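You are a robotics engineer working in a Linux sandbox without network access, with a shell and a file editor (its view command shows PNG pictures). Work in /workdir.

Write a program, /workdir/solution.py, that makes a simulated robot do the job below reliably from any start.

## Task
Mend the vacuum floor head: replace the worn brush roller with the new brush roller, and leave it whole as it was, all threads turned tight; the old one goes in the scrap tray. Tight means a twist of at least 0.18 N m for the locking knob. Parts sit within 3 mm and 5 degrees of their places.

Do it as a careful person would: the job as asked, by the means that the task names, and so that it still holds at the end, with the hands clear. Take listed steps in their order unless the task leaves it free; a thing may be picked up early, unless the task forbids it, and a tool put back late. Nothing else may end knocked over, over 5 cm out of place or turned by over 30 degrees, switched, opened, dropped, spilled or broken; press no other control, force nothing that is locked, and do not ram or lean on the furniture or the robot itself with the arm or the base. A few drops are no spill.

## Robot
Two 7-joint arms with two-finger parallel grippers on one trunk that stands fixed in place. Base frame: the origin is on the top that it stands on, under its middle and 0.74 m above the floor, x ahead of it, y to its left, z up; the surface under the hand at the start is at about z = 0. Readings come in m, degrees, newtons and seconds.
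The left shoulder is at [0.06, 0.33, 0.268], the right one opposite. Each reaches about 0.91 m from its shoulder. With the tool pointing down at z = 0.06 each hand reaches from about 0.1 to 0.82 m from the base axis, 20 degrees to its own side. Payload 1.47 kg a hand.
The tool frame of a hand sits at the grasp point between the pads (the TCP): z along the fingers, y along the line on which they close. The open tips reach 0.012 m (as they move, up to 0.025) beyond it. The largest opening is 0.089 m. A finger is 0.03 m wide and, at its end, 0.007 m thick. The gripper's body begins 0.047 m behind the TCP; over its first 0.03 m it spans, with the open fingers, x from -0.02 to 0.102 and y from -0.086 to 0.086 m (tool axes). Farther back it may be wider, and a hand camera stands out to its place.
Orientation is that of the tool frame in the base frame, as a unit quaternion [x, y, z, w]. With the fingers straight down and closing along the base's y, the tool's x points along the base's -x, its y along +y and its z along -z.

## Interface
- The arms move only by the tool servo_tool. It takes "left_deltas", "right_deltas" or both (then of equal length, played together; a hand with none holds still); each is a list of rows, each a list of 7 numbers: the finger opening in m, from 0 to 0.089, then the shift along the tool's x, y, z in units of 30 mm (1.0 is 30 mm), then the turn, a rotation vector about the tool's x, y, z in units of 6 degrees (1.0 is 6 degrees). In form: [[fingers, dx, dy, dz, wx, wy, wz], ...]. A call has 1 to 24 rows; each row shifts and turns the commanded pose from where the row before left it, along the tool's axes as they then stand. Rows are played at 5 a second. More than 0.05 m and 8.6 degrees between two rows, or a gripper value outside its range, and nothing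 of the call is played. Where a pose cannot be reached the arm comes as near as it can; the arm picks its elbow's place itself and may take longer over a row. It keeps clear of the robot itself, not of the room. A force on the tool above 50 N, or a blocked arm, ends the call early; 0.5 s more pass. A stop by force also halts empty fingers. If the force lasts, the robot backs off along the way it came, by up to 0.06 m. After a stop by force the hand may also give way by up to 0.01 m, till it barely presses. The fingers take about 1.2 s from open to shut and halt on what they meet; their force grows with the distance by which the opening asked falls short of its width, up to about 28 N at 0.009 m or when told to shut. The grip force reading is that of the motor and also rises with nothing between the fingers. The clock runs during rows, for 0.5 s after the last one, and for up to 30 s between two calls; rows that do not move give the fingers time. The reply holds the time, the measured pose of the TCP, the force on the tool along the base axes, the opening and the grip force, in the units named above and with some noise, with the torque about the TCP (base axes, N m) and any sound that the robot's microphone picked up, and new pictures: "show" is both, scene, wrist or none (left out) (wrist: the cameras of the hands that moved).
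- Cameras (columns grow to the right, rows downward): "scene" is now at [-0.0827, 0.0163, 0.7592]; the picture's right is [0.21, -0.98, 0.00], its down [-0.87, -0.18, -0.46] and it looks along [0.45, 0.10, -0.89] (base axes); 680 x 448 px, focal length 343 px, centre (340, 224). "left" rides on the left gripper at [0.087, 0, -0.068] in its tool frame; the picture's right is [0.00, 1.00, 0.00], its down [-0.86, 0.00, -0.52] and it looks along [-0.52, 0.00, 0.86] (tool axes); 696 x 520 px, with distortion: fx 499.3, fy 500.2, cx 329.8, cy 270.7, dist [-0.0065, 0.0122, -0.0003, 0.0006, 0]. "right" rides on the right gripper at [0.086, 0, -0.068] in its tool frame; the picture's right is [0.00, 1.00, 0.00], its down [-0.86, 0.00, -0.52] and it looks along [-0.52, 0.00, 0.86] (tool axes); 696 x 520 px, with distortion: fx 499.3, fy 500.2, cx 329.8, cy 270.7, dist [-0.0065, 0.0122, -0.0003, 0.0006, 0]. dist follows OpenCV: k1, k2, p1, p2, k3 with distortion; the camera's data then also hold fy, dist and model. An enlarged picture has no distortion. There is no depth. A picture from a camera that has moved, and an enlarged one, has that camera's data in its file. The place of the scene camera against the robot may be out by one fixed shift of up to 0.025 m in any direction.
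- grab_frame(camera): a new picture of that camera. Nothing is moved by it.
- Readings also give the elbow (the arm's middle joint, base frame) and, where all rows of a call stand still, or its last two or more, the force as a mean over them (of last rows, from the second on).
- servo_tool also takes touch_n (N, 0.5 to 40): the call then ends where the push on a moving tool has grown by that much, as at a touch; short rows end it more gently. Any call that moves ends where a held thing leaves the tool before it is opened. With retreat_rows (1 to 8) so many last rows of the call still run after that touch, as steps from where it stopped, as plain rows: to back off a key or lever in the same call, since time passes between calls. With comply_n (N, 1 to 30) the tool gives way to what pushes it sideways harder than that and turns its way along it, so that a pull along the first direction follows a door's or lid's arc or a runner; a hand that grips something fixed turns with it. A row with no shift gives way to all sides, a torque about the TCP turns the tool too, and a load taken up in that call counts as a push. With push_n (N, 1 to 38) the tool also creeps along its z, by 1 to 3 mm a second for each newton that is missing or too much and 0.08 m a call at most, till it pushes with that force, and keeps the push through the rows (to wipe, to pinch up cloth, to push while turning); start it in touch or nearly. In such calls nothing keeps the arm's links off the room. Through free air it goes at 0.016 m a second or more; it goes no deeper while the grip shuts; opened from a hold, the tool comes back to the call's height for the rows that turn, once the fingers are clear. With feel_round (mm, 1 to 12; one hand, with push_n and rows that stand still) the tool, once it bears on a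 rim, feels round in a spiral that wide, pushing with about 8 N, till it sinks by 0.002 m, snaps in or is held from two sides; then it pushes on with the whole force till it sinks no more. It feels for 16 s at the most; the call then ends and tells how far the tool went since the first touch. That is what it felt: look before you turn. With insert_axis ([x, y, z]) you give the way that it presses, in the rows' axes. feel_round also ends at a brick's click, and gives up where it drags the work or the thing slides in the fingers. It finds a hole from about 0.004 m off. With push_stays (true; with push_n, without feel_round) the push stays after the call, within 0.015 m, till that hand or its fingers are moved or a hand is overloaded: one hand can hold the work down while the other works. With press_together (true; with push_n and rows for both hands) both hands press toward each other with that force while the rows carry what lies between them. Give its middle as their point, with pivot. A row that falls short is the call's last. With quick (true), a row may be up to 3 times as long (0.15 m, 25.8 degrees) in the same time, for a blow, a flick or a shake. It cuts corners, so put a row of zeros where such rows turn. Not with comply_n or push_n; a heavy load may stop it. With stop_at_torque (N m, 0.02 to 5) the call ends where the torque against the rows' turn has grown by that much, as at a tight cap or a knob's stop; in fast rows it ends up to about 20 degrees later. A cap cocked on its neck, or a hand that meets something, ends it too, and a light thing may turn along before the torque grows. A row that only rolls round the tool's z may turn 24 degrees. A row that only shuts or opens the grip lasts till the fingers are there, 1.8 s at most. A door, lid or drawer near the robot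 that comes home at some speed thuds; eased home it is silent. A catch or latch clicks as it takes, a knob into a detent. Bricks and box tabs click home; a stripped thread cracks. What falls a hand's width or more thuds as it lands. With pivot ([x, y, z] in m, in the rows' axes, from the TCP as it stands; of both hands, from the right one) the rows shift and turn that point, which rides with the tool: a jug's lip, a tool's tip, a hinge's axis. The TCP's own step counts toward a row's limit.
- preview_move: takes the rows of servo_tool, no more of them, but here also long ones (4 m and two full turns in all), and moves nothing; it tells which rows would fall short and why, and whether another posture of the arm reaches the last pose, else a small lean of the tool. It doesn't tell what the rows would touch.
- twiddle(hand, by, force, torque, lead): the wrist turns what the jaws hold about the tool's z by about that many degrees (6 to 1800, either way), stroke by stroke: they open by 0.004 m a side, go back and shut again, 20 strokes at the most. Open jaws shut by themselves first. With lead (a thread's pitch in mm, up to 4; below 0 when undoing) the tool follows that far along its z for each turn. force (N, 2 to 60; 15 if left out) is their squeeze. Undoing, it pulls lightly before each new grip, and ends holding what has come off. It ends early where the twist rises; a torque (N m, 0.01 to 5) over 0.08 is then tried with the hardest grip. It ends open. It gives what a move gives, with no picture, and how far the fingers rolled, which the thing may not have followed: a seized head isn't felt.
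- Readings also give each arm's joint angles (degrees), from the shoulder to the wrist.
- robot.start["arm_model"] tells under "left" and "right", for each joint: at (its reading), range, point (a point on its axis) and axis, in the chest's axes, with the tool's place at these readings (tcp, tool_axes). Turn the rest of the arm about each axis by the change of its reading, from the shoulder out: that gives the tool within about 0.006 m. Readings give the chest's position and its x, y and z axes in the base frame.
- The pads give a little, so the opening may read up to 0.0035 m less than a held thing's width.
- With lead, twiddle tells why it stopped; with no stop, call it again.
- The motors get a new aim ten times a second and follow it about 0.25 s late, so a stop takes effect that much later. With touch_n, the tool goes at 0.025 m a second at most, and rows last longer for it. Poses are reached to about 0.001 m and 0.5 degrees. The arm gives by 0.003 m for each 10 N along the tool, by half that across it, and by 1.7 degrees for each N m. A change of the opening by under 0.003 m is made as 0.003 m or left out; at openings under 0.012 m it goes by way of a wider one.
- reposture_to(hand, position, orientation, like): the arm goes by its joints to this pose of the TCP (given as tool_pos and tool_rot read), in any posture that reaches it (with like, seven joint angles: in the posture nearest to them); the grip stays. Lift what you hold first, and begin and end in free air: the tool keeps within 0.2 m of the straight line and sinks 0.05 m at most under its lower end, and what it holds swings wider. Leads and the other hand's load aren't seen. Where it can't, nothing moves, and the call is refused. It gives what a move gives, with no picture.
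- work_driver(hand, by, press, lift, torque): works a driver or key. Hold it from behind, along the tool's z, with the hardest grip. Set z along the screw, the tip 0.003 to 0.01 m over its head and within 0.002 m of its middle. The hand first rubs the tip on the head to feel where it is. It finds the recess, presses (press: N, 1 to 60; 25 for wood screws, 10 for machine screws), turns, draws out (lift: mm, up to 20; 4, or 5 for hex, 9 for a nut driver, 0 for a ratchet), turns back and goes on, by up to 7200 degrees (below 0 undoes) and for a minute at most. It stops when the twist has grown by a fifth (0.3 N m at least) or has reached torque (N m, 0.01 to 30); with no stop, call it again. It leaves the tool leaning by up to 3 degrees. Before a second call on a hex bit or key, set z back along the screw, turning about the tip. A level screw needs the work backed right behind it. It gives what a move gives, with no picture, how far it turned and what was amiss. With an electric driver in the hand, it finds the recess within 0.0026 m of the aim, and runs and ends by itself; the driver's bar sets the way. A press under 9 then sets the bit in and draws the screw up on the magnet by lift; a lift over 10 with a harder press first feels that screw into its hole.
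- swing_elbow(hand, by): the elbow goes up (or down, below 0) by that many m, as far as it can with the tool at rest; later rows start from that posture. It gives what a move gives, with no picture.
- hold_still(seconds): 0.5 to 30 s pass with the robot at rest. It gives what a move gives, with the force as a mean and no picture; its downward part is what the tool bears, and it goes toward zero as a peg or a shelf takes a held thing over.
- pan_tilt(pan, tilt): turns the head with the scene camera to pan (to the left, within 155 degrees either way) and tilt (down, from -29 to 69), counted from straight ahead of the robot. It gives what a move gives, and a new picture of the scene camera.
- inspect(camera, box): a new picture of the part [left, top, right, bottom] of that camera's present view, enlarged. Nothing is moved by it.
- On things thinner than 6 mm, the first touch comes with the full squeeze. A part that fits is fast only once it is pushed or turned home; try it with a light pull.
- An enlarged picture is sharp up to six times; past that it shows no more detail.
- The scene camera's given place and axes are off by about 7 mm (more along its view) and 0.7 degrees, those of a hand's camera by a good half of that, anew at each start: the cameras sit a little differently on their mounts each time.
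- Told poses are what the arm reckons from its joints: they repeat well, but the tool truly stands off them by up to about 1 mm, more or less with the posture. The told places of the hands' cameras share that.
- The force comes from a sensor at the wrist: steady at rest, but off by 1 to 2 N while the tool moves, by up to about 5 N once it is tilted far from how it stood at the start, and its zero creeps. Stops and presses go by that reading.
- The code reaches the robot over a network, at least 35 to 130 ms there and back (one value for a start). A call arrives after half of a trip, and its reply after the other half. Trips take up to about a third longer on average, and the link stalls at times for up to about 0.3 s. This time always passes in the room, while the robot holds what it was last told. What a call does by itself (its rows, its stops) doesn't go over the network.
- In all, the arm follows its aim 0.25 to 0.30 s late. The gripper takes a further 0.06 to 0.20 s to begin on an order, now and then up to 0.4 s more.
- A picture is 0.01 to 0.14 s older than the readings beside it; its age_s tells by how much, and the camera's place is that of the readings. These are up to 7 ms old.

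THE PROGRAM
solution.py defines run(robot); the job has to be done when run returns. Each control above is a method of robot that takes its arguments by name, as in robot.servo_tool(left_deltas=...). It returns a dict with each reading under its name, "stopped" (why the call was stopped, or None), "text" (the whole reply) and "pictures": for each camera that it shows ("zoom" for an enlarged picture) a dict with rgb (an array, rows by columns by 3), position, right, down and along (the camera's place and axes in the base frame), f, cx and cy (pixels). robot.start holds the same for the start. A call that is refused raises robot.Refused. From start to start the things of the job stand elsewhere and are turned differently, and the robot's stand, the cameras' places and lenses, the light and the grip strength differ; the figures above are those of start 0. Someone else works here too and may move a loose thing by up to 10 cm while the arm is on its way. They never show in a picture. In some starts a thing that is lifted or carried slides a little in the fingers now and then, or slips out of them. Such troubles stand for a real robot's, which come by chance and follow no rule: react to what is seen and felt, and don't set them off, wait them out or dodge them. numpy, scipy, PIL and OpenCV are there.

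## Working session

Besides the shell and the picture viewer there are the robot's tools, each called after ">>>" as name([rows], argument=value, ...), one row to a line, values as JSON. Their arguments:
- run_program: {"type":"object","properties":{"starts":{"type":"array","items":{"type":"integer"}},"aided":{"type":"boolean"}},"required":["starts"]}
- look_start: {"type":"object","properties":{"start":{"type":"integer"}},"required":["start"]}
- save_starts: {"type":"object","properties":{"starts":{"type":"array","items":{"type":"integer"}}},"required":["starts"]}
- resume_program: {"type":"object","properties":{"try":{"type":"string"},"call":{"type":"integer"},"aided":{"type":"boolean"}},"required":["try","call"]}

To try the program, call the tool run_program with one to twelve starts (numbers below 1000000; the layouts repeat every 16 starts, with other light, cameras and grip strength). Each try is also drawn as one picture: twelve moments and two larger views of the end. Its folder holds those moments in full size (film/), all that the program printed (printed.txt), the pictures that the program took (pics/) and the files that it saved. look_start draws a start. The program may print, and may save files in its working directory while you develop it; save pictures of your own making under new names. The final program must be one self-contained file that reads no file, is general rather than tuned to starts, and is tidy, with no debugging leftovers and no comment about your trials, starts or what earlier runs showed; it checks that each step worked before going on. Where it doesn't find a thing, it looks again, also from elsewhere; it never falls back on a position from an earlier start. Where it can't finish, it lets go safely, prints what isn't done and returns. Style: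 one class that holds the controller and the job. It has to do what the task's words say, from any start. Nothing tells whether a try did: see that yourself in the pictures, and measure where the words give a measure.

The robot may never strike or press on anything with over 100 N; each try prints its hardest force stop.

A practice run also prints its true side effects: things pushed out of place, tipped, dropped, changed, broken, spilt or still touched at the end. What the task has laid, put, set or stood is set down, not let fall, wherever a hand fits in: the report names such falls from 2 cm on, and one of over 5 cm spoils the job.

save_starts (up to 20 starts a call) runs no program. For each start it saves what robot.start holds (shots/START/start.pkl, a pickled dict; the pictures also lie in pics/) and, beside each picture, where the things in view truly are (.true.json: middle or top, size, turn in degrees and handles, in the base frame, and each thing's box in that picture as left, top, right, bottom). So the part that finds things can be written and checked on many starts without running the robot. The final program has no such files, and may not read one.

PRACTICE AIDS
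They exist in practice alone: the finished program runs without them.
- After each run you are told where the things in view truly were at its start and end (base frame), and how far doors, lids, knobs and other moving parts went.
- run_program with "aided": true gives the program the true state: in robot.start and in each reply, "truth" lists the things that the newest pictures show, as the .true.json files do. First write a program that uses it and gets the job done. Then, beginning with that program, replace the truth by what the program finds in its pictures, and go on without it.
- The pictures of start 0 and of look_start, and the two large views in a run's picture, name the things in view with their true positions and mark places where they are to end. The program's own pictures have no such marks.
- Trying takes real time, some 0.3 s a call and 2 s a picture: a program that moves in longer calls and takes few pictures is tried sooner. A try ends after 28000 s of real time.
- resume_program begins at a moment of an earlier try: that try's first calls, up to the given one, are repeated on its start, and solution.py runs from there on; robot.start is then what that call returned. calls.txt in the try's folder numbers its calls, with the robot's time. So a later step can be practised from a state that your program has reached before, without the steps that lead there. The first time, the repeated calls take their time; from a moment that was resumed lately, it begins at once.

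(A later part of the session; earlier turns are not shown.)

```bash
cd /workdir && wc -l dev/*.py && cat dev/build.sh
```

```text
   56 dev/base.py
   79 dev/bundle.py
   49 dev/dims.py
   15 dev/e1.py
   30 dev/e10.py
   28 dev/e11.py
   22 dev/e2.py
   24 dev/e3.py
   24 dev/e4.py
   20 dev/e5.py
   31 dev/e6.py
   65 dev/e7.py
   23 dev/e8.py
   29 dev/e9.py
  654 dev/job.py
   32 dev/kin.py
   57 dev/log.py
   12 dev/model.py
    9 dev/mont.py
  296 dev/sight.py
   30 dev/t1.py
   19 dev/t2.py
   23 dev/tri.py
  173 dev/vis.py
 1800 total
if [ "$1" = final ]; then cat dev/sight.py dev/job.py > solution.py; else cat dev/sight.py dev/job.py dev/log.py $1 > solution.py; fi; python3 -c "import solution"
```

```bash
cd /workdir && cat dev/job.py
```

```text
# --------------------------------------------------------------------------------------------------- the robot

FLIP = np.diag([-1.0, 1.0, -1.0, 1.0])      # between a hand's pose and the robot's tool frame
SIDE = {"left": 1, "right": -1}
SHOULDER = {hand: np.array([0.06, 0.33 * side]) for hand, side in SIDE.items()}
WRIST = 0.247                               # from the TCP up to the wrist
HAND = patch((-0.11, -0.07), (0.03, 0.07))  # the gripper's body and its camera, from above
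OPEN = 0.089
CARRY, HOVER = 0.10, 0.17                   # heights of the TCP on its way, with and without a load
STROKE = 144                                # the wrist turns a knob from this far on one side to the other
LEAD = 0.001 / 360                          # the studs' thread, m a degree
UNTHREADED = 0.0063                         # a knob's height over its seat when it only rests on the thread
TIGHT = 0.27                                # N m
FLAT, LOOSE = (0.02, 0.02, 0, 10, 0, 0), (0.02, 0.02, 0.01, 10, 10, 10)
FOUND = 0.33                                # the least match of a fit that is believed


class FloorHeadRepair:
    """One hand works at a time. A step that goes wrong raises RuntimeError; it is then tried again from wherever
    the things have got to."""

    def __init__(self, robot):
        self.robot, self.reading = robot, robot.start
        self.hand, self.aim, self.opening, self.held = None, None, OPEN, None
        self.fix = {hand: np.zeros(6) for hand in SIDE}
        self.calibrated, self.blocked = set(), []
        self.bare = self.headroom = None

        self.head = self.thing("floor head", SHELL)
        self.tray = self.thing("scrap tray", TRAY)
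        self.plate = self.thing("sole plate", SOLE, seat=frame(), lying=-0.028, width=0.012, opening=0.032,
                                grips=frame(x=-0.012, z=0.060, yaw=[0, 180]))
        self.knobs = [self.thing(f"{name} locking knob", KNOB, seat=frame(y=0.05 * s, z=0.032), width=0.025,
                                 opening=0.038, grips=frame(z=[0.0305]), turns=range(0, 360, 15), thread=0)
                      for name, s in zip(("first", "second"), SIDES)]
        self.worn, self.new = (
            self.thing(f"{name} brush roller", roller(colour), seat=frame(x=-0.0755, z=0.026, yaw=90), lying=0.018,
                       width=0.036, opening=0.05, grips=frame(x=[-0.045, -0.07], z=0.0165), turns=(0, 180),
                       rolls=(0, -9, 9, -16, 16), slack=LOOSE)
            for name, colour in (("worn", WORN), ("new", ORANGE)))
        self.new.mounted = False
        self.things = [self.head, self.tray, self.worn, self.new, self.plate, *self.knobs]

    @staticmethod
    def thing(name, shape, **traits):
        """seat: its place on the head. lying: its origin's height on the table. grips: hand poses in its own frame.
        turns, rolls: angles at which it is the same. in_hand: its pose in the hand. lost: its pose is a guess."""
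        corners = np.vstack([corners for _, corners in shape])
        usual = dict(name=name, shape=shape, cover=patch(corners.min(0)[:2], corners.max(0)[:2]), seat=None, lying=0.0,
                     turns=(0,), rolls=(0,), slack=FLAT, pose=None, in_hand=None, lost=False, mounted="seat" in traits)
        return SimpleNamespace(**{**usual, **traits})

    # ------------------------------------------------------------------------------------------------- the job

    def run(self):
        steps = [("find the head, the new roller and the tray", self.find_all, None),
                 *((f"take off the {knob.name}", self.take_off, knob) for knob in self.knobs),
                 ("take off the sole plate", self.take_off, self.plate),
                 ("put the worn roller in the scrap tray", self.scrap, self.worn),
                 ("lay the new roller in its seats", self.put_on, self.new),
                 ("put the sole plate back", self.put_on, self.plate)]
        for knob in self.knobs:
            steps += [(f"set the {knob.name} on its stud", self.put_on, knob),
                      (f"turn the {knob.name} tight", self.tighten, knob)]
        while steps and self.attempt(*steps[0]):
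            steps.pop(0)
        self.attempt("move the hands clear", self.use, None)
        print("Not done: " + "; ".join(name for name, *_ in steps) if steps else "The floor head is mended.")

    def attempt(self, name, step, thing, tries=7):
        for _ in range(tries):
            try:
                step(thing)
                return True
            except (RuntimeError, self.robot.Refused) as trouble:
                print(f"While trying to {name}: {trouble}")
                self.let_go()
        return False

    def find_all(self, _):
        views = self.survey()
        for thing in (self.head, self.new, self.tray):
            if not self.search(views, thing):
                raise RuntimeError(f"the {thing.name} is not to be seen")
        self.map_table(views)

    def take_off(self, part):
        self.use(self.best_hand(self.head, part))
        self.pick(part)
        if part.mounted and part.shape is KNOB:
            self.unscrew(part)
        self.lift(part)
        self.park(part)

    def scrap(self, part):
        self.fetch(part, self.tray)
        goal = self.hover(part, self.tray, frame(z=0.022))
        if self.lower(goal, 0.03) > 0.008:
            raise RuntimeError("the roller is caught on the tray's rim")
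        self.release(0.046)
        self.confirm(part, self.tray, frame(z=0.022), (0.02, 0.02, 0.006))

    def put_on(self, part):
        self.fetch(part, self.head)
        seat = raised(part.seat, UNTHREADED) if part.shape is KNOB else part.seat
        goal = self.hover(part, self.head, seat)
        if part is self.new:
            if self.lower(goal, 0.03) > 0.010:
                raise RuntimeError("the roller doesn't go into its seats")
            self.release(0.043)
            self.confirm(part, self.head, seat, (0.004, 0.004, 0.003))
        else:
            if self.lower(goal, 0.022) > 0.003:
                self.feel_for_hole(goal)
            self.release(part.opening)
            self.confirm(part, self.head, seat, (0.002, 0.002, 0.0025))
        part.mounted = True

    # ------------------------------------------------------------------------------------------------- threads

    def unscrew(self, knob):
        """Turns the gripped knob until a light pull finds it free. Pressing on it keeps the head from turning along."""
        stud = self.aim[:3, 3].copy()
        for press in (20, 25, 30):
            self.turn(-28, 4, push=press)
            if abs(self.torque()) < 0.12 or self.twist() < -STROKE / 2:
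                break
        turned = 0
        while turned < 10 * 360:
            angle = self.twist() + STROKE
            self.turn(-angle, 24)
            turned += angle
            if not self.pull_meets_hold():
                return
            knob.thread = turned
            self.regrip(knob, stud + (0, 0, min(turned * LEAD, UNTHREADED)), STROKE)
        raise RuntimeError("it doesn't come off its stud")

    def pull_meets_hold(self):
        start = self.aim
        for rise in (0.002, 0.005):
            self.follow([raised(start, rise)] * 4)
            if self.read("mean force")[2] < self.unloaded - 1.3:
                self.follow([start])
                return True
        return False

    def tighten(self, knob):
        """Runs the knob down as far as its thread is known to reach, goes on slowly to its seat and twists it tight."""
        self.use(self.best_hand(self.head))
        self.pick(knob, -STROKE)
        stud = (self.head.pose @ knob.seat @ knob.grips[0])[:3, 3]
        height, turned = self.aim[2, 3] - stud[2], 0
        while True:
            angle = STROKE - self.twist()
            if turned + angle < knob.thread * height / UNTHREADED - 200:
                seated = self.turn(angle, 24, stop=0.1)
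            else:
                seated = self.turn(angle, 9, push=10, stop=0.08)
            turned += angle
            if seated:
                break
            if turned > 10 * 360:
                raise RuntimeError("it doesn't come down on the plate")
            self.regrip(knob, stud + (0, 0, max(height - turned * LEAD, 0)), -STROKE)
        knob.thread = 0
        if self.twist() > STROKE - 50:
            self.regrip(knob, stud, 0)
        torques = [0.0]
        while sorted(torques)[-2:][0] < TIGHT:
            if len(torques) > 14:
                raise RuntimeError(f"it took only {max(torques):.2f} N m")
            self.turn(4, 4, push=15 + len(torques))
            torques.append(self.torque())
        self.held = knob
        self.release(knob.opening)
        self.confirm(knob, self.head, knob.seat, (0.002, 0.002, 0.002))

    def turn(self, angle, step, push=None, stop=None):
        """Turns the hand along the thread (clockwise from above if positive). Tells whether the torque stopped it."""
        options = {key: value for key, value in dict(push_n=push, stop_at_torque=stop).items() if value}
        turns = np.linspace(0, angle, int(np.ceil(abs(angle) / step)) + 1)[1:]
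        poses = list(self.aim @ frame(z=0 if push else -turns * LEAD, yaw=-turns))
        if push and not stop:
            poses = [self.aim] * 5 + poses + poses[-1:]
        return self.follow(poses, **options)

    def regrip(self, knob, place, twist):
        """Lets go of the knob, turns the wrist back to that twist and grips again with the TCP at that place."""
        self.set_opening(0.036)
        yaw = angles(self.pose())[0]
        self.move(frame(*place + (0, 0, 0.003), yaw))
        back = twist - self.twist()
        self.follow(list(self.aim @ frame(yaw=-np.linspace(0, back, int(abs(back) / 23.9) + 2)[1:])))
        self.move(frame(*place, yaw - back))
        self.grip(knob)

    def twist(self):
        """The last joint's angle, counted clockwise from above."""
        return -SIDE[self.hand] * self.read("joint angles")[6]

    def torque(self):
        return self.read("moment")[2] - self.untwisted

    # ------------------------------------------------------------------------------------ picking and placing

    def fetch(self, part, base):
        """Takes the part up in a hand that can bring it to base, by way of the table if neither hand reaches both."""
        hand = self.best_hand(part, base)
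        if self.stretch(hand, part) > 0.3:
            self.use(self.best_hand(part))
            self.pick(part)
            self.lift(part)
            self.park(part, near=(part.pose[:2, 3] + base.pose[:2, 3]) / 2)
            hand = self.best_hand(part, base)
        self.use(hand)
        if base.lost:
            self.seek(base)
        self.pick(part)
        self.lift(part)

    def pick(self, part, twist=STROKE):
        """Closes the fingers on the part, looking again at each stage of the way in case it has been moved.
        A knob on its stud is gripped with the wrist at that twist."""
        base = self.head if part.mounted else part
        if base.lost:
            self.seek(base)
        symmetry, grip = self.choose_grip(part, twist)
        for above in (0.15, 0.05):
            goal = self.place_of(part) @ symmetry @ grip
            if above > 0.1:
                self.set_opening(OPEN, wait=False)
                self.travel(raised(goal, above), tidy=True)
            else:
                self.set_opening(0.043 if part is self.worn and part.mounted else part.opening, wait=False)
                self.move(raised(goal, above))
            self.track(base, [self.look()])
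            if twist < 0 and above < 0.1:
                grip = raised(grip, np.clip(self.offset(part, self.head, part.seat, [self.view])[2], 0, UNTHREADED))
        goal = self.place_of(part) @ symmetry @ grip
        short = self.lower(goal, 0.03, beyond=0)
        if short > 0.006:
            self.blocked.append(goal[:2, 3])
            raise RuntimeError(f"the fingers meet something beside the {part.name}")
        if short > 0.001:
            self.move(raised(self.aim, 0.001))
        self.track(base, [self.look()])
        part.in_hand = relative(self.pose(), self.place_of(part) @ symmetry)
        if apart(part.in_hand, np.linalg.inv(grip))[0] > 0.003 + short:
            raise RuntimeError(f"the {part.name} has been moved")
        self.grip(part)
        _, pitch, roll = angles(part.in_hand)
        part.in_hand = frame(part.in_hand[0, 3], 0, part.in_hand[2, 3], -angles(grip)[0], pitch, roll)

    def choose_grip(self, part, twist):
        """The way of taking the part that suits the arm best and keeps the hand and fingers off other things."""
        place = self.place_of(part)
        if part.mounted and part.shape is KNOB:
            return frame(yaw=self.heading(place[:2, 3]) - 180 - twist - angles(place)[0]), part.grips[0]
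        ways = [(frame(yaw=turn, roll=roll), grip, abs(roll) / 8 + 20 * abs(grip[0, 3]))
                for turn in part.turns for roll in part.rolls[:1 if part.mounted else None] for grip in part.grips]
        poses = np.array([place @ symmetry @ grip for symmetry, grip, _ in ways])
        costs = self.cost(poses) + [extra for *_, extra in ways]
        costs += (read_map(self.bare, apply(poses, patch((-0.015, -0.05), (0.015, 0.05))[[0, 6, -7, -1]])) == 0).mean(1)
        costs += sum(30 * (np.linalg.norm(poses[:, :2, 3] - spot, axis=1) < 0.015) for spot in self.blocked)
        if part is self.plate:
            costs += self.cost(self.head.pose @ np.array([grip for _, grip, _ in ways]))
        return ways[np.argmin(costs)][:2]

    def grip(self, part):
        self.unloaded, self.untwisted = self.read("contact_force")[2], self.read("moment")[2]
        self.set_opening(0)
        if abs(self.read("finger_gap") - part.width) > 0.004:
            (self.head if part.mounted else part).lost = True
            raise RuntimeError(f"the fingers didn't close on the {part.name}")

    def lift(self, part):
        part.pose, part.mounted, self.held = self.place_of(part), False, part
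        self.follow(line(self.aim, raised(self.aim, 0.025), 0.005))
        if self.read("contact_force")[2] < self.unloaded - 3.5:
            raise RuntimeError(f"the {part.name} is caught")
        self.move(raised(self.aim, max(CARRY - self.aim[2, 3], 0)))

    def hover(self, part, base, seat):
        """Carries the held part over its seat on base and looks at both. Gives the hand's pose that puts it there."""
        ways = frame(yaw=list(part.turns)) @ np.linalg.inv(part.in_hand)
        way = frame(yaw=part.turns[np.argmin(self.cost(base.pose @ seat @ ways))])
        goal = base.pose @ seat @ way @ np.linalg.inv(part.in_hand)
        self.travel(raised(goal, CARRY + 0.02 - goal[2, 3]))
        view = self.look()
        self.track_held(view)
        self.track(base, [view])
        return base.pose @ seat @ way @ np.linalg.inv(part.in_hand)

    def park(self, part, near=None):
        """Sets the held part down on a free spot of the table."""
< truncated lines 299-371 >
... ------------------------------------------------------------------------------------------------- looking

    def look(self):
        self.follow([self.aim] * 2, show="wrist")
        self.view = make_view(self.reading["pictures"][self.hand], self.pose(), self.read("finger_gap"), self.fix[self.hand])
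        return self.view

    def look_at(self, point, twist, distance):
        """A view of the point from that distance with the wrist at about that twist."""
        pitches = np.array([0, 10, 20, -8])
        poses = (frame(*point, self.heading(point[:2]) - 180 - twist, pitches)
                 @ frame(x=0.087 - 0.44 * distance, z=0.9 * distance - 0.068))
        self.set_opening(OPEN, wait=False)
        self.travel(poses[np.argmin(self.strain(poses) + abs(pitches - 5) / 20)], tidy=True)
        return self.look()

    def survey(self):
        """Views of the whole table, from somewhat different places each time."""
        self.use(None)
        views, shift = [], np.random.default_rng(int(self.reading["time_s"])).uniform(-0.03, 0.03)
        for self.hand, side in SIDE.items():
            for y in (0.08, 0.27, 0.47):
                self.reposture(frame(0.39 + shift, side * y, 0.45, 180, 20))
                views.append(self.look())
        self.hand = None
        return views

    def map_table(self, views):
        """bare: the cells of free table. headroom: each cell's distance from anything taller than the head."""
        self.bare, low = np.zeros((2, *GRID.shape[:2]), np.uint8)
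        for view in views:
            table, contrast = split_table(view)
            flat = cv2.morphologyEx(table | (contrast[..., 1] > 0.25), cv2.MORPH_OPEN, np.ones((9, 9)))
            for cells, image, height in ((self.bare, table, 0.0), (low, flat, 0.07)):
                laid, shown = from_above(view, image, height)
                cells |= laid & shown
        for thing in (self.head, self.tray, self.new):
            cv2.fillConvexPoly(low, self.cells_of(thing), 1)
        low = cv2.morphologyEx(cv2.morphologyEx(low, cv2.MORPH_CLOSE, np.ones((9, 9))), cv2.MORPH_OPEN, np.ones((9, 9)))
        for foot in (*SHOULDER.values(), (0, 0)):
            low[np.linalg.norm(GRID - foot, axis=2) < 0.065] = 0
        self.headroom = distance_map(low)

    def cells_of(self, thing):
        corners = apply(thing.pose, np.vstack([corners for _, corners in thing.shape]))
        return cv2.convexHull(np.int32((corners[:, :2] - CORNER) / CELL + 0.5))

    def place_of(self, thing):
        """Where the thing is; of the poses at which a round one looks the same, the most upright."""
        pose = self.head.pose @ thing.seat if thing.mounted else thing.pose
        yaw, pitch, _ = angles(pose)
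        if thing.shape is KNOB:
            return frame(*pose[:3, 3], yaw)
        return frame(*pose[:3, 3], yaw, pitch) if len(thing.rolls) > 1 else pose

    def shape_of(self, thing):
        if thing is not self.head:
            return thing.shape
        return SHELL + (SOLE if self.plate.mounted else STUDS) + [
            solid for knob in self.knobs if knob.mounted for solid in placed(KNOB, knob.seat)]

    def fit_thing(self, views, thing, start, slack, **options):
        """Fits the thing in its surroundings: in front of the head and the tray, behind what the hand holds."""
        bases = [base for base in (self.head, self.tray) if base.pose is not None and thing not in (self.head, self.tray)]
        behind = [solid for base in bases for solid in placed(self.shape_of(base), base.pose)]
        before = placed(self.held.shape, self.pose() @ self.held.in_hand) if self.held and self.held is not thing else []
        slack = np.multiply(slack, (1, 1, 1, 0, 0, 0) if thing.shape is KNOB else (1, 1, 1, 1, 1, len(thing.rolls) == 1))
        return fit(views, self.shape_of(thing), start, slack, behind, before, **options)

    def track(self, thing, views, **options):
        """Brings the thing's pose up to date. It must be about where it was."""
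        pose, match = self.fit_thing(views, thing, thing.pose, thing.slack, **options)
        if match < 0.6:
            pose, match = max((pose, match), self.fit_thing(views, thing, thing.pose, thing.slack, reaches=(40, 20, 8, 4)),
                              key=lambda result: result[1])
        thing.lost = match < FOUND
        if thing.lost:
            raise RuntimeError(f"the {thing.name} isn't where it was")
        thing.pose = pose

    def track_held(self, view):
        """Notes it if the held part has slid in the fingers."""
        part = self.held
        pose, match = self.fit_thing([view], part, self.pose() @ part.in_hand, (0.01, 0.001, 0.01, 0.5, 5, 0.5),
                                     reaches=(30, 14, 7, 4))
        in_hand = relative(self.pose(), pose)
        distance, angle = apart(part.in_hand, in_hand)
        if match > FOUND and (distance > 0.002 or angle > 1.5):
            part.in_hand = in_hand

    def offset(self, part, base, seat, views):
        """How far the part is seen to be from its seat on base, along the seat's axes."""
        pose, match = self.fit_thing(views, part, raised(base.pose @ seat, 0.002 * (part.shape is KNOB)),
                                     LOOSE, reaches=(24, 12, 6, 4))
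        if match < FOUND:
            raise RuntimeError(f"the {part.name} isn't to be seen in its place")
        return relative(base.pose @ seat, pose)[:3, 3]

    def confirm(self, part, base, seat, tolerance):
        """Checks from above that the part that was just let go lies in its seat."""
        part.lost, part.slack = True, LOOSE
        self.set_opening(OPEN, wait=False)
        self.move(raised(self.aim, HOVER - self.aim[2, 3]))
        views = [self.look()]
        self.track(base, views)
        if (abs(self.offset(part, base, seat, views)) > tolerance).any():
            raise RuntimeError(f"the {part.name} doesn't sit in its place")
        part.pose, part.lost = base.pose @ seat, False

    def seek(self, thing):
        """Looks for a thing round where it was, then over the whole table."""
        hand, point = self.hand, np.r_[thing.pose[:2, 3], 0.02]
        if not self.search([self.look_at(point, twist, 0.36) for twist in (-40, 40)], thing):
            found = self.search(self.survey(), thing)
            self.use(hand)
            if not found:
                raise RuntimeError(f"the {thing.name} is not to be seen")

    def search(self, views, thing):
        """Finds the thing anywhere in the views, lying on the table or on the head."""
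        allowed = np.ones(GRID.shape[:2]) if self.headroom is None else np.float64(self.headroom > 0)
        for other in self.knobs:
            if thing.shape is KNOB and other is not thing:
                allowed[np.linalg.norm(GRID - self.place_of(other)[:2, 3], axis=2) < 0.02] = 0
        levels, slack = ((0,), FLAT) if thing.seat is None else ((0, 0.03), LOOSE)
        results = [self.fit_thing(views, thing, start, slack) for level in levels
                   for start in candidates(views, self.shape_of(thing), thing.lying + level, allowed)]
        pose, match = max(results, key=lambda result: result[1], default=(None, 0))
        if match >= FOUND:
            thing.pose, thing.slack, thing.lost = pose, slack, False
        return match >= FOUND

    def calibrate(self):
        """Finds where the hand's camera truly sits, from views of the head from four sides."""
        if self.head.lost:
            self.seek(self.head)
        point = apply(self.head.pose, np.array([[-0.035, 0, 0.03]]))[0]
        views = [self.look_at(point, twist, distance) for twist, distance in ((-130, 0.28), (-45, 0.21), (45, 0.28), (130, 0.21))]
        self.fix[self.hand][:] = 0
        self.head.pose, match = self.fit_thing(views, self.head, self.head.pose, FLAT, reaches=(24, 14, 7, 4, 4), calibrate=True)
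        if match < 0.55:
            self.head.lost, self.fix[self.hand][:] = True, 0
            raise RuntimeError("the views of the head don't agree")
        self.calibrated.add(self.hand)

    # -------------------------------------------------------------------------------------------------- moving

    def best_hand(self, *things):
        return min(SIDE, key=lambda hand: sum(self.stretch(hand, thing) for thing in things))

    def stretch(self, hand, thing):
        """How far the thing lies from the middle of the hand's range."""
        return abs(np.linalg.norm(self.place_of(thing)[:2, 3] - SHOULDER[hand]) - 0.44)

    def use(self, hand):
        """Makes this the working hand, after the other one has gone up and aside."""
        if self.hand and hand != self.hand:
            self.set_opening(OPEN, wait=False)
            self.travel(frame(0.39, SIDE[self.hand] * 0.47, 0.4, 180, 20))
        if hand != self.hand:
            self.hand, self.opening = hand, OPEN
            self.aim = self.pose() if hand else None
        if hand and hand not in self.calibrated and self.stretch(hand, self.head) < 0.27:
            self.calibrate()

    def heading(self, place):
        away = place - SHOULDER[self.hand]
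        return np.degrees(np.arctan2(away[..., 1], away[..., 0]))

    def bearing(self, poses):
        """The wrist's distance and heading from the shoulder, and its twist, with the arm in its plain posture."""
        wrist = poses[..., :2, 3] + WRIST * poses[..., :2, 2]
        heading = self.heading(wrist)
        return np.linalg.norm(wrist - SHOULDER[self.hand], axis=-1), heading, wrap(heading - angles(poses)[0] - 180)

    def strain(self, poses):
        radius, heading, twist = self.bearing(poses)
        excess = [(0.25 - radius) / 0.025, (radius - 0.6) / 0.04, (abs(twist) - 110) / 15, (abs(heading) - 100) / 10]
        return (np.maximum(excess, 0) ** 2).sum(0)

    def cost(self, poses):
        """How badly each pose suits the arm, and how much of the hand and its load comes near tall things."""
        cover = np.vstack([HAND, apply(self.held.in_hand, self.held.cover)]) if self.held else HAND
        return self.strain(poses) + np.maximum(1 - read_map(self.headroom, apply(poses, cover)) / 0.025, 0).sum(1)

    def travel(self, goal, tidy=False):
        """Goes up, across and down to goal. With tidy the arm is then brought back to its plain posture."""
        height = CARRY if self.held else HOVER
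        start, end = (raised(pose, max(height - pose[2, 3], 0)) for pose in (self.aim, goal))
        self.move(start)
        self.follow(self.route(start, end))
        plain = self.plain_posture(end)
        if tidy and np.abs(np.subtract(self.read("joint angles"), plain))[[2, 6]].max() > 20:
            self.reposture(end)
        self.move(goal)

    def route(self, start, end):
        """The best of some bent ways across, turning early or late, and always the way round that the wrist allows."""
        (_, heading_a, twist_a), (_, heading_b, twist_b) = self.bearing(start), self.bearing(end)
        a, b = (np.r_[pose[:3, 3], angles(pose)] for pose in (start, end))
        b[3] = a[3] + (heading_b - heading_a) - (twist_b - twist_a)
        t = np.linspace(0, 1, 25)[:, None]
        ways = []
        for bend in itertools.product((0, -0.08, 0.08, -0.16, 0.16), repeat=2):
            places = a[:3] + t * (b[:3] - a[:3]) + 4 * t * (1 - t) * np.r_[bend, 0]
            for share in (t, np.clip(2 * t, 0, 1), np.clip(2 * t - 1, 0, 1), np.clip(3 * t - 1, 0, 1)):
                poses = frame(*places.T, *(a[3:] + share * (b[3:] - a[3:])).T)
                ways.append((self.cost(poses).mean() + 4 * np.linalg.norm(bend) + 0.1 * (share is not t), poses))
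        poses = min(ways, key=lambda way: way[0])[1]
        fine = [pose for before, after in zip(poses, poses[1:]) for pose in line(before, after, 0.006, 1.5)]
        path = [start]
        for pose, following in zip(fine, fine[1:]):
            distance, angle = apart(path[-1], following)
            if distance > (0.025 if self.held else 0.04) or angle > 8.4:
                path.append(pose)
        return path[1:] + [end]

    def plain_posture(self, pose):
        _, heading, twist = self.bearing(pose)
        return [-SIDE[self.hand] * float(heading), 0, 0, 120, 0, 60, -SIDE[self.hand] * float(twist)]

    def reposture(self, pose):
        self.reading = self.robot.reposture_to(
            hand=self.hand, position=pose[:3, 3].tolist(), like=self.plain_posture(pose),
            orientation=Rotation.from_matrix((pose @ FLIP)[:3, :3]).as_quat().tolist())
        self.aim, self.opening = pose, OPEN
        if self.reading["stopped"]:
            raise RuntimeError(self.reading["stopped"])

    def move(self, goal, step=0.025):
        """A straight move through free air, made good if the hand doesn't arrive."""
        for _ in range(3):
            if apart(self.aim, goal) > (1e-6, 0) or apart(self.aim, goal)[1] > 0.01:
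                self.follow(line(self.aim, goal, step))
            if not self.is_at(goal):
                self.follow([goal] * 2)
            if self.is_at(goal):
                return
            self.aim = self.pose()
        raise RuntimeError("the hand doesn't get there")

    def is_at(self, goal):
        distance, angle = apart(self.pose(), goal)
        return distance < 0.002 and angle < 1

    def set_opening(self, opening, wait=True):
        self.opening = opening
        if wait:
            self.follow([self.aim])

    def follow(self, poses, **options):
        """Plays a row to each pose. Tells whether a touch or torque that was asked for ended it early."""
        for first in range(0, len(poses), 24):
            rows = []
            for pose in poses[first:first + 24]:
                step = relative(self.aim @ FLIP, pose @ FLIP)
                turn = Rotation.from_matrix(step[:3, :3]).as_rotvec(degrees=True)
                rows.append(np.r_[self.opening, step[:3, 3] / 0.03, turn / 6].round(6).tolist())
                self.aim = pose
            self.reading = self.robot.servo_tool(**{f"{self.hand}_deltas": rows}, **options)
            stop = self.reading["stopped"]
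            if stop or "push_n" in options:
                self.aim = self.pose()
            if self.held and (self.read("finger_gap") < self.held.width - 0.005 or "left the tool" in (stop or "")):
                part, self.held = self.held, None
                part.pose, part.lost = self.pose() @ part.in_hand, True
                raise RuntimeError(f"the {part.name} slipped out of the fingers")
            if stop and not options.keys() & {"touch_n", "stop_at_torque", "feel_round"}:
                raise RuntimeError(stop)
            if stop:
                return True
        return False

    def read(self, name):
        return self.reading[f"{self.hand}_{name}"]

    def pose(self):
        tool = frame(*self.read("tool_pos"))
        tool[:3, :3] = Rotation.from_quat(self.read("tool_rot")).as_matrix()
        return tool @ FLIP


def run(robot):
    FloorHeadRepair(robot).run()
```

```bash
cd /workdir && sed -n 295,375p dev/job.py; cat dev/log.py
```

```text
        return base.pose @ seat @ way @ np.linalg.inv(part.in_hand)

    def park(self, part, near=None):
        """Sets the held part down on a free spot of the table."""
        goal = self.free_spot(part, self.pose()[:2, 3] if near is None else near)
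        self.travel(raised(goal, CARRY - goal[2, 3]))
        place = goal @ part.in_hand
        self.track_held(self.look())
        goal = place @ np.linalg.inv(part.in_hand)
        if self.lower(goal, 0.04, beyond=0.008) > 0.005:
            self.blocked.append(goal[:2, 3])
            raise RuntimeError("the spot isn't free")
        self.release(part.opening)
        part.pose, part.slack = place, FLAT

    def free_spot(self, part, near):
        """The hand's pose at the nearest spot with room for the held part that the arm reaches well."""
        free = self.bare.copy()
        for thing in self.things:
            if thing is not part and not thing.mounted:
                cv2.fillConvexPoly(free, self.cells_of(thing), 0)
        for spot in self.blocked:
            free[np.linalg.norm(GRID - spot, axis=2) < 0.03] = 0
        room = distance_map(free)
        cells = GRID[::5, ::5][room[::5, ::5] > 0.02]
        poses = np.vstack([frame(*cells.T, part.lying, yaw) for yaw in range(0, 360, 15)])
        hands = poses @ np.linalg.inv(part.in_hand)
        margin = read_map(room, apply(poses, part.cover)).min(1) - (0.02 if part.shape is KNOB else 0)
        costs = self.cost(hands) + 10 * np.linalg.norm(hands[:, :2, 3] - near, axis=1) + (margin < 0.008) * 1000
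        costs += 150 * np.maximum(0.025 - margin, 0) + abs(wrap(angles(hands)[0] - angles(self.aim)[0])) / 180
        if not len(costs) or costs.min() > 500:
            raise RuntimeError(f"there is no room to put the {part.name} down")
        return hands[costs.argmin()]

    def lower(self, goal, guard, beyond=0.003):
        """Goes down to goal, feeling for a touch from the guard height on. Gives how far above goal it ended."""
        self.move(raised(goal, guard))
        if self.follow(line(self.aim, raised(goal, -beyond), 0.003), touch_n=3):
            self.aim = raised(goal, self.pose()[2, 3] - goal[2, 3])
        return self.pose()[2, 3] - goal[2, 3]

    def feel_for_hole(self, goal):
        self.follow([self.aim] * 3, push_n=6, feel_round=4)
        self.aim = self.pose()
        if self.aim[2, 3] > goal[2, 3] + 0.003:
            raise RuntimeError(f"the {self.held.name} doesn't find its stud")

    def release(self, opening):
        self.held.pose, self.held = self.pose() @ self.held.in_hand, None
        self.set_opening(opening)
        self.aim = self.pose()
        self.move(raised(self.aim, 0.04), 0.015)

    def let_go(self):
        """After trouble: sets down what is held, on a free spot or else where it is, and raises the hand."""
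        for way_out in (self.set_aside, self.set_aside, self.set_down_here, self.rise):
            try:
                if self.hand and (self.held or way_out == self.rise):
                    way_out()
            except (RuntimeError, self.robot.Refused) as trouble:
                print(f"While letting go: {trouble}")

    def set_aside(self):
        self.park(self.held)

    def set_down_here(self):
        self.held.lost = True
        self.lower(raised(self.aim, -self.aim[2, 3] + 0.026), self.aim[2, 3] - 0.026, beyond=0)
        self.release(self.held.opening)

    def rise(self):
        self.held = None
        self.set_opening(min(self.read("finger_gap") + 0.01, OPEN))
        self.aim = self.pose()
        self.move(raised(self.aim, max(HOVER - self.aim[2, 3], 0)), 0.02)

    # ------------------------------------------------------------------------------------------------- looking

    def look(self):
        self.follow([self.aim] * 2, show="wrist")
        self.view = make_view(self.reading["pictures"][self.hand], self.pose(), self.read("finger_gap"), self.fix[self.hand])


# ======== dev logging ========
import sys, pickle, traceback, time as _time
_job_run = run
def _fmt(p):
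    return '(%.1f %.1f %.1f|%.1f %.1f %.1f)' % (*(p[:3, 3] * 1000), *angles(p))
class _Proxy:
    def __init__(s, r):
        s.r = r; s.start = r.start; s.Refused = r.Refused; s.n = 0; s.job = None; s.truth = {}
    def __getattr__(s, name):
        def call(**k):
            rep = getattr(s.r, name)(**k); s.n += 1; h = s.job.hand
            rows = k.get(f'{h}_deltas', [])
            o = {a: b for a, b in k.items() if a in ('touch_n', 'push_n', 'stop_at_torque', 'feel_round', 'show')}
            p = frame(*rep[h + '_tool_pos']); p[:3, :3] = Rotation.from_quat(rep[h + '_tool_rot']).as_matrix(); p = p @ FLIP
            e = apart(p, s.job.aim) if name == 'servo_tool' else (0, 0)
            print(f"    #{s.n} t{rep['time_s']} {h[0]} {name[:5]} n{len(rows)} {o or ''} {_fmt(p)} e{e[0]*1000:.1f}/{e[1]:.1f} F{rep[h+'_contact_force']} Mz{rep[h+'_moment'][2]} g{rep[h+'_finger_gap']} J3,7 {rep[h+'_joint angles'][2]},{rep[h+'_joint angles'][6]} {(rep['stopped'] or '')[:90]}")
            if 'short' in rep['text'] or 'reach' in rep['text'] or 'sound' in rep['text'] or 'heard' in rep['text']: print('      TEXT', [l for l in rep['text'].split('\n') if any(w in l for w in ('short', 'reach', 'sound', 'heard'))])
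            if 'show' in k:
                s.truth = [t for t in rep.get('truth', []) if 'centre' in t]
                s.pics.append(dict(n=s.n, hand=h, pic={a: (cv2.imencode('.png', b)[1] if a == 'rgb' else b) for a, b in rep['pictures'][h].items()}, pose=p, gap=rep[h + '_finger_gap'], truth=s.truth, fix=s.job.fix[h].copy()))
            return rep
        return call
def run(robot):
    out = sys.stdout; sys.stdout = open('log.txt', 'w', buffering=1)
    px = _Proxy(robot); px.pics = []; fits = []; J = FloorHeadRepair(px); px.job = J
    def trace(name):
        f = getattr(J, name)
        def g(*a, **k):
            print('>', name, *[x.name for x in a if hasattr(x, 'name')], *[x for x in a if isinstance(x, str)]); r = f(*a, **k)
            if name in ('lower',): print('  short %.1f' % (r * 1000))
            if name in ('offset',): print('  offset', np.round(r * 1000, 1))
            if name == 'calibrate': print('  fix', np.round(J.fix[J.hand] * [1000, 1000, 1000, 1, 1, 1], 1))
            if name in ('pick', 'track_held'): t = a[0] if name == 'pick' else J.held; print('  in_hand', _fmt(t.in_hand))
            if name == 'map_table': cv2.imwrite('map.png', np.uint8(np.dstack([J.bare * 200, np.minimum(J.headroom / 0.025, 1) * 120, J.bare * 0]))[::-1, ::-1].transpose(1, 0, 2))
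            return r
        setattr(J, name, g)
    for n in ('attempt', 'pick', 'park', 'hover', 'lower', 'confirm', 'offset', 'seek', 'calibrate', 'let_go', 'track_held', 'map_table', 'unscrew', 'feel_for_hole', 'survey'): trace(n)
    ft = J.fit_thing
    def fit_thing(views, thing, start, slack, **k):
        p, m = ft(views, thing, start, slack, **k)
        c = {'floor head': (-.0126, 0, .024), 'sole plate': (-.046, 0, .037)}.get(thing.name, (0, 0, .007 if thing.shape is KNOB else .015 if thing.shape is TRAY else 0))
        c = apply(p, np.array([c]))[0]; T = [t for t in px.truth if t['name'].endswith(thing.name.replace('first ', '').replace('second ', ''))]
        e = min((c - t['centre'] for t in T), key=np.linalg.norm) * 1000 if T else None
        print(f"  fit {thing.name} v{len(views)} m{m:.2f} {_fmt(p)} moved {apart(start, p)[0]*1000:.1f}", '' if e is None else f'err {np.round(e, 1)}')
        fits.append(dict(n=px.n, name=thing.name, nv=len(views), start=start, pose=p, match=m, shape=J.shape_of(thing)))
        return p, m
    J.fit_thing = fit_thing
    try:
        J.run()
    except Exception:
        traceback.print_exc(file=sys.stdout)
    finally:
        pickle.dump((px.pics, fits), open('log.pkl', 'wb')); sys.stdout.close(); sys.stdout = out
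        L = [l for l in open('log.txt') if not l.startswith((' ', '>'))]
        print(''.join(L[-6:])[-700:])
```

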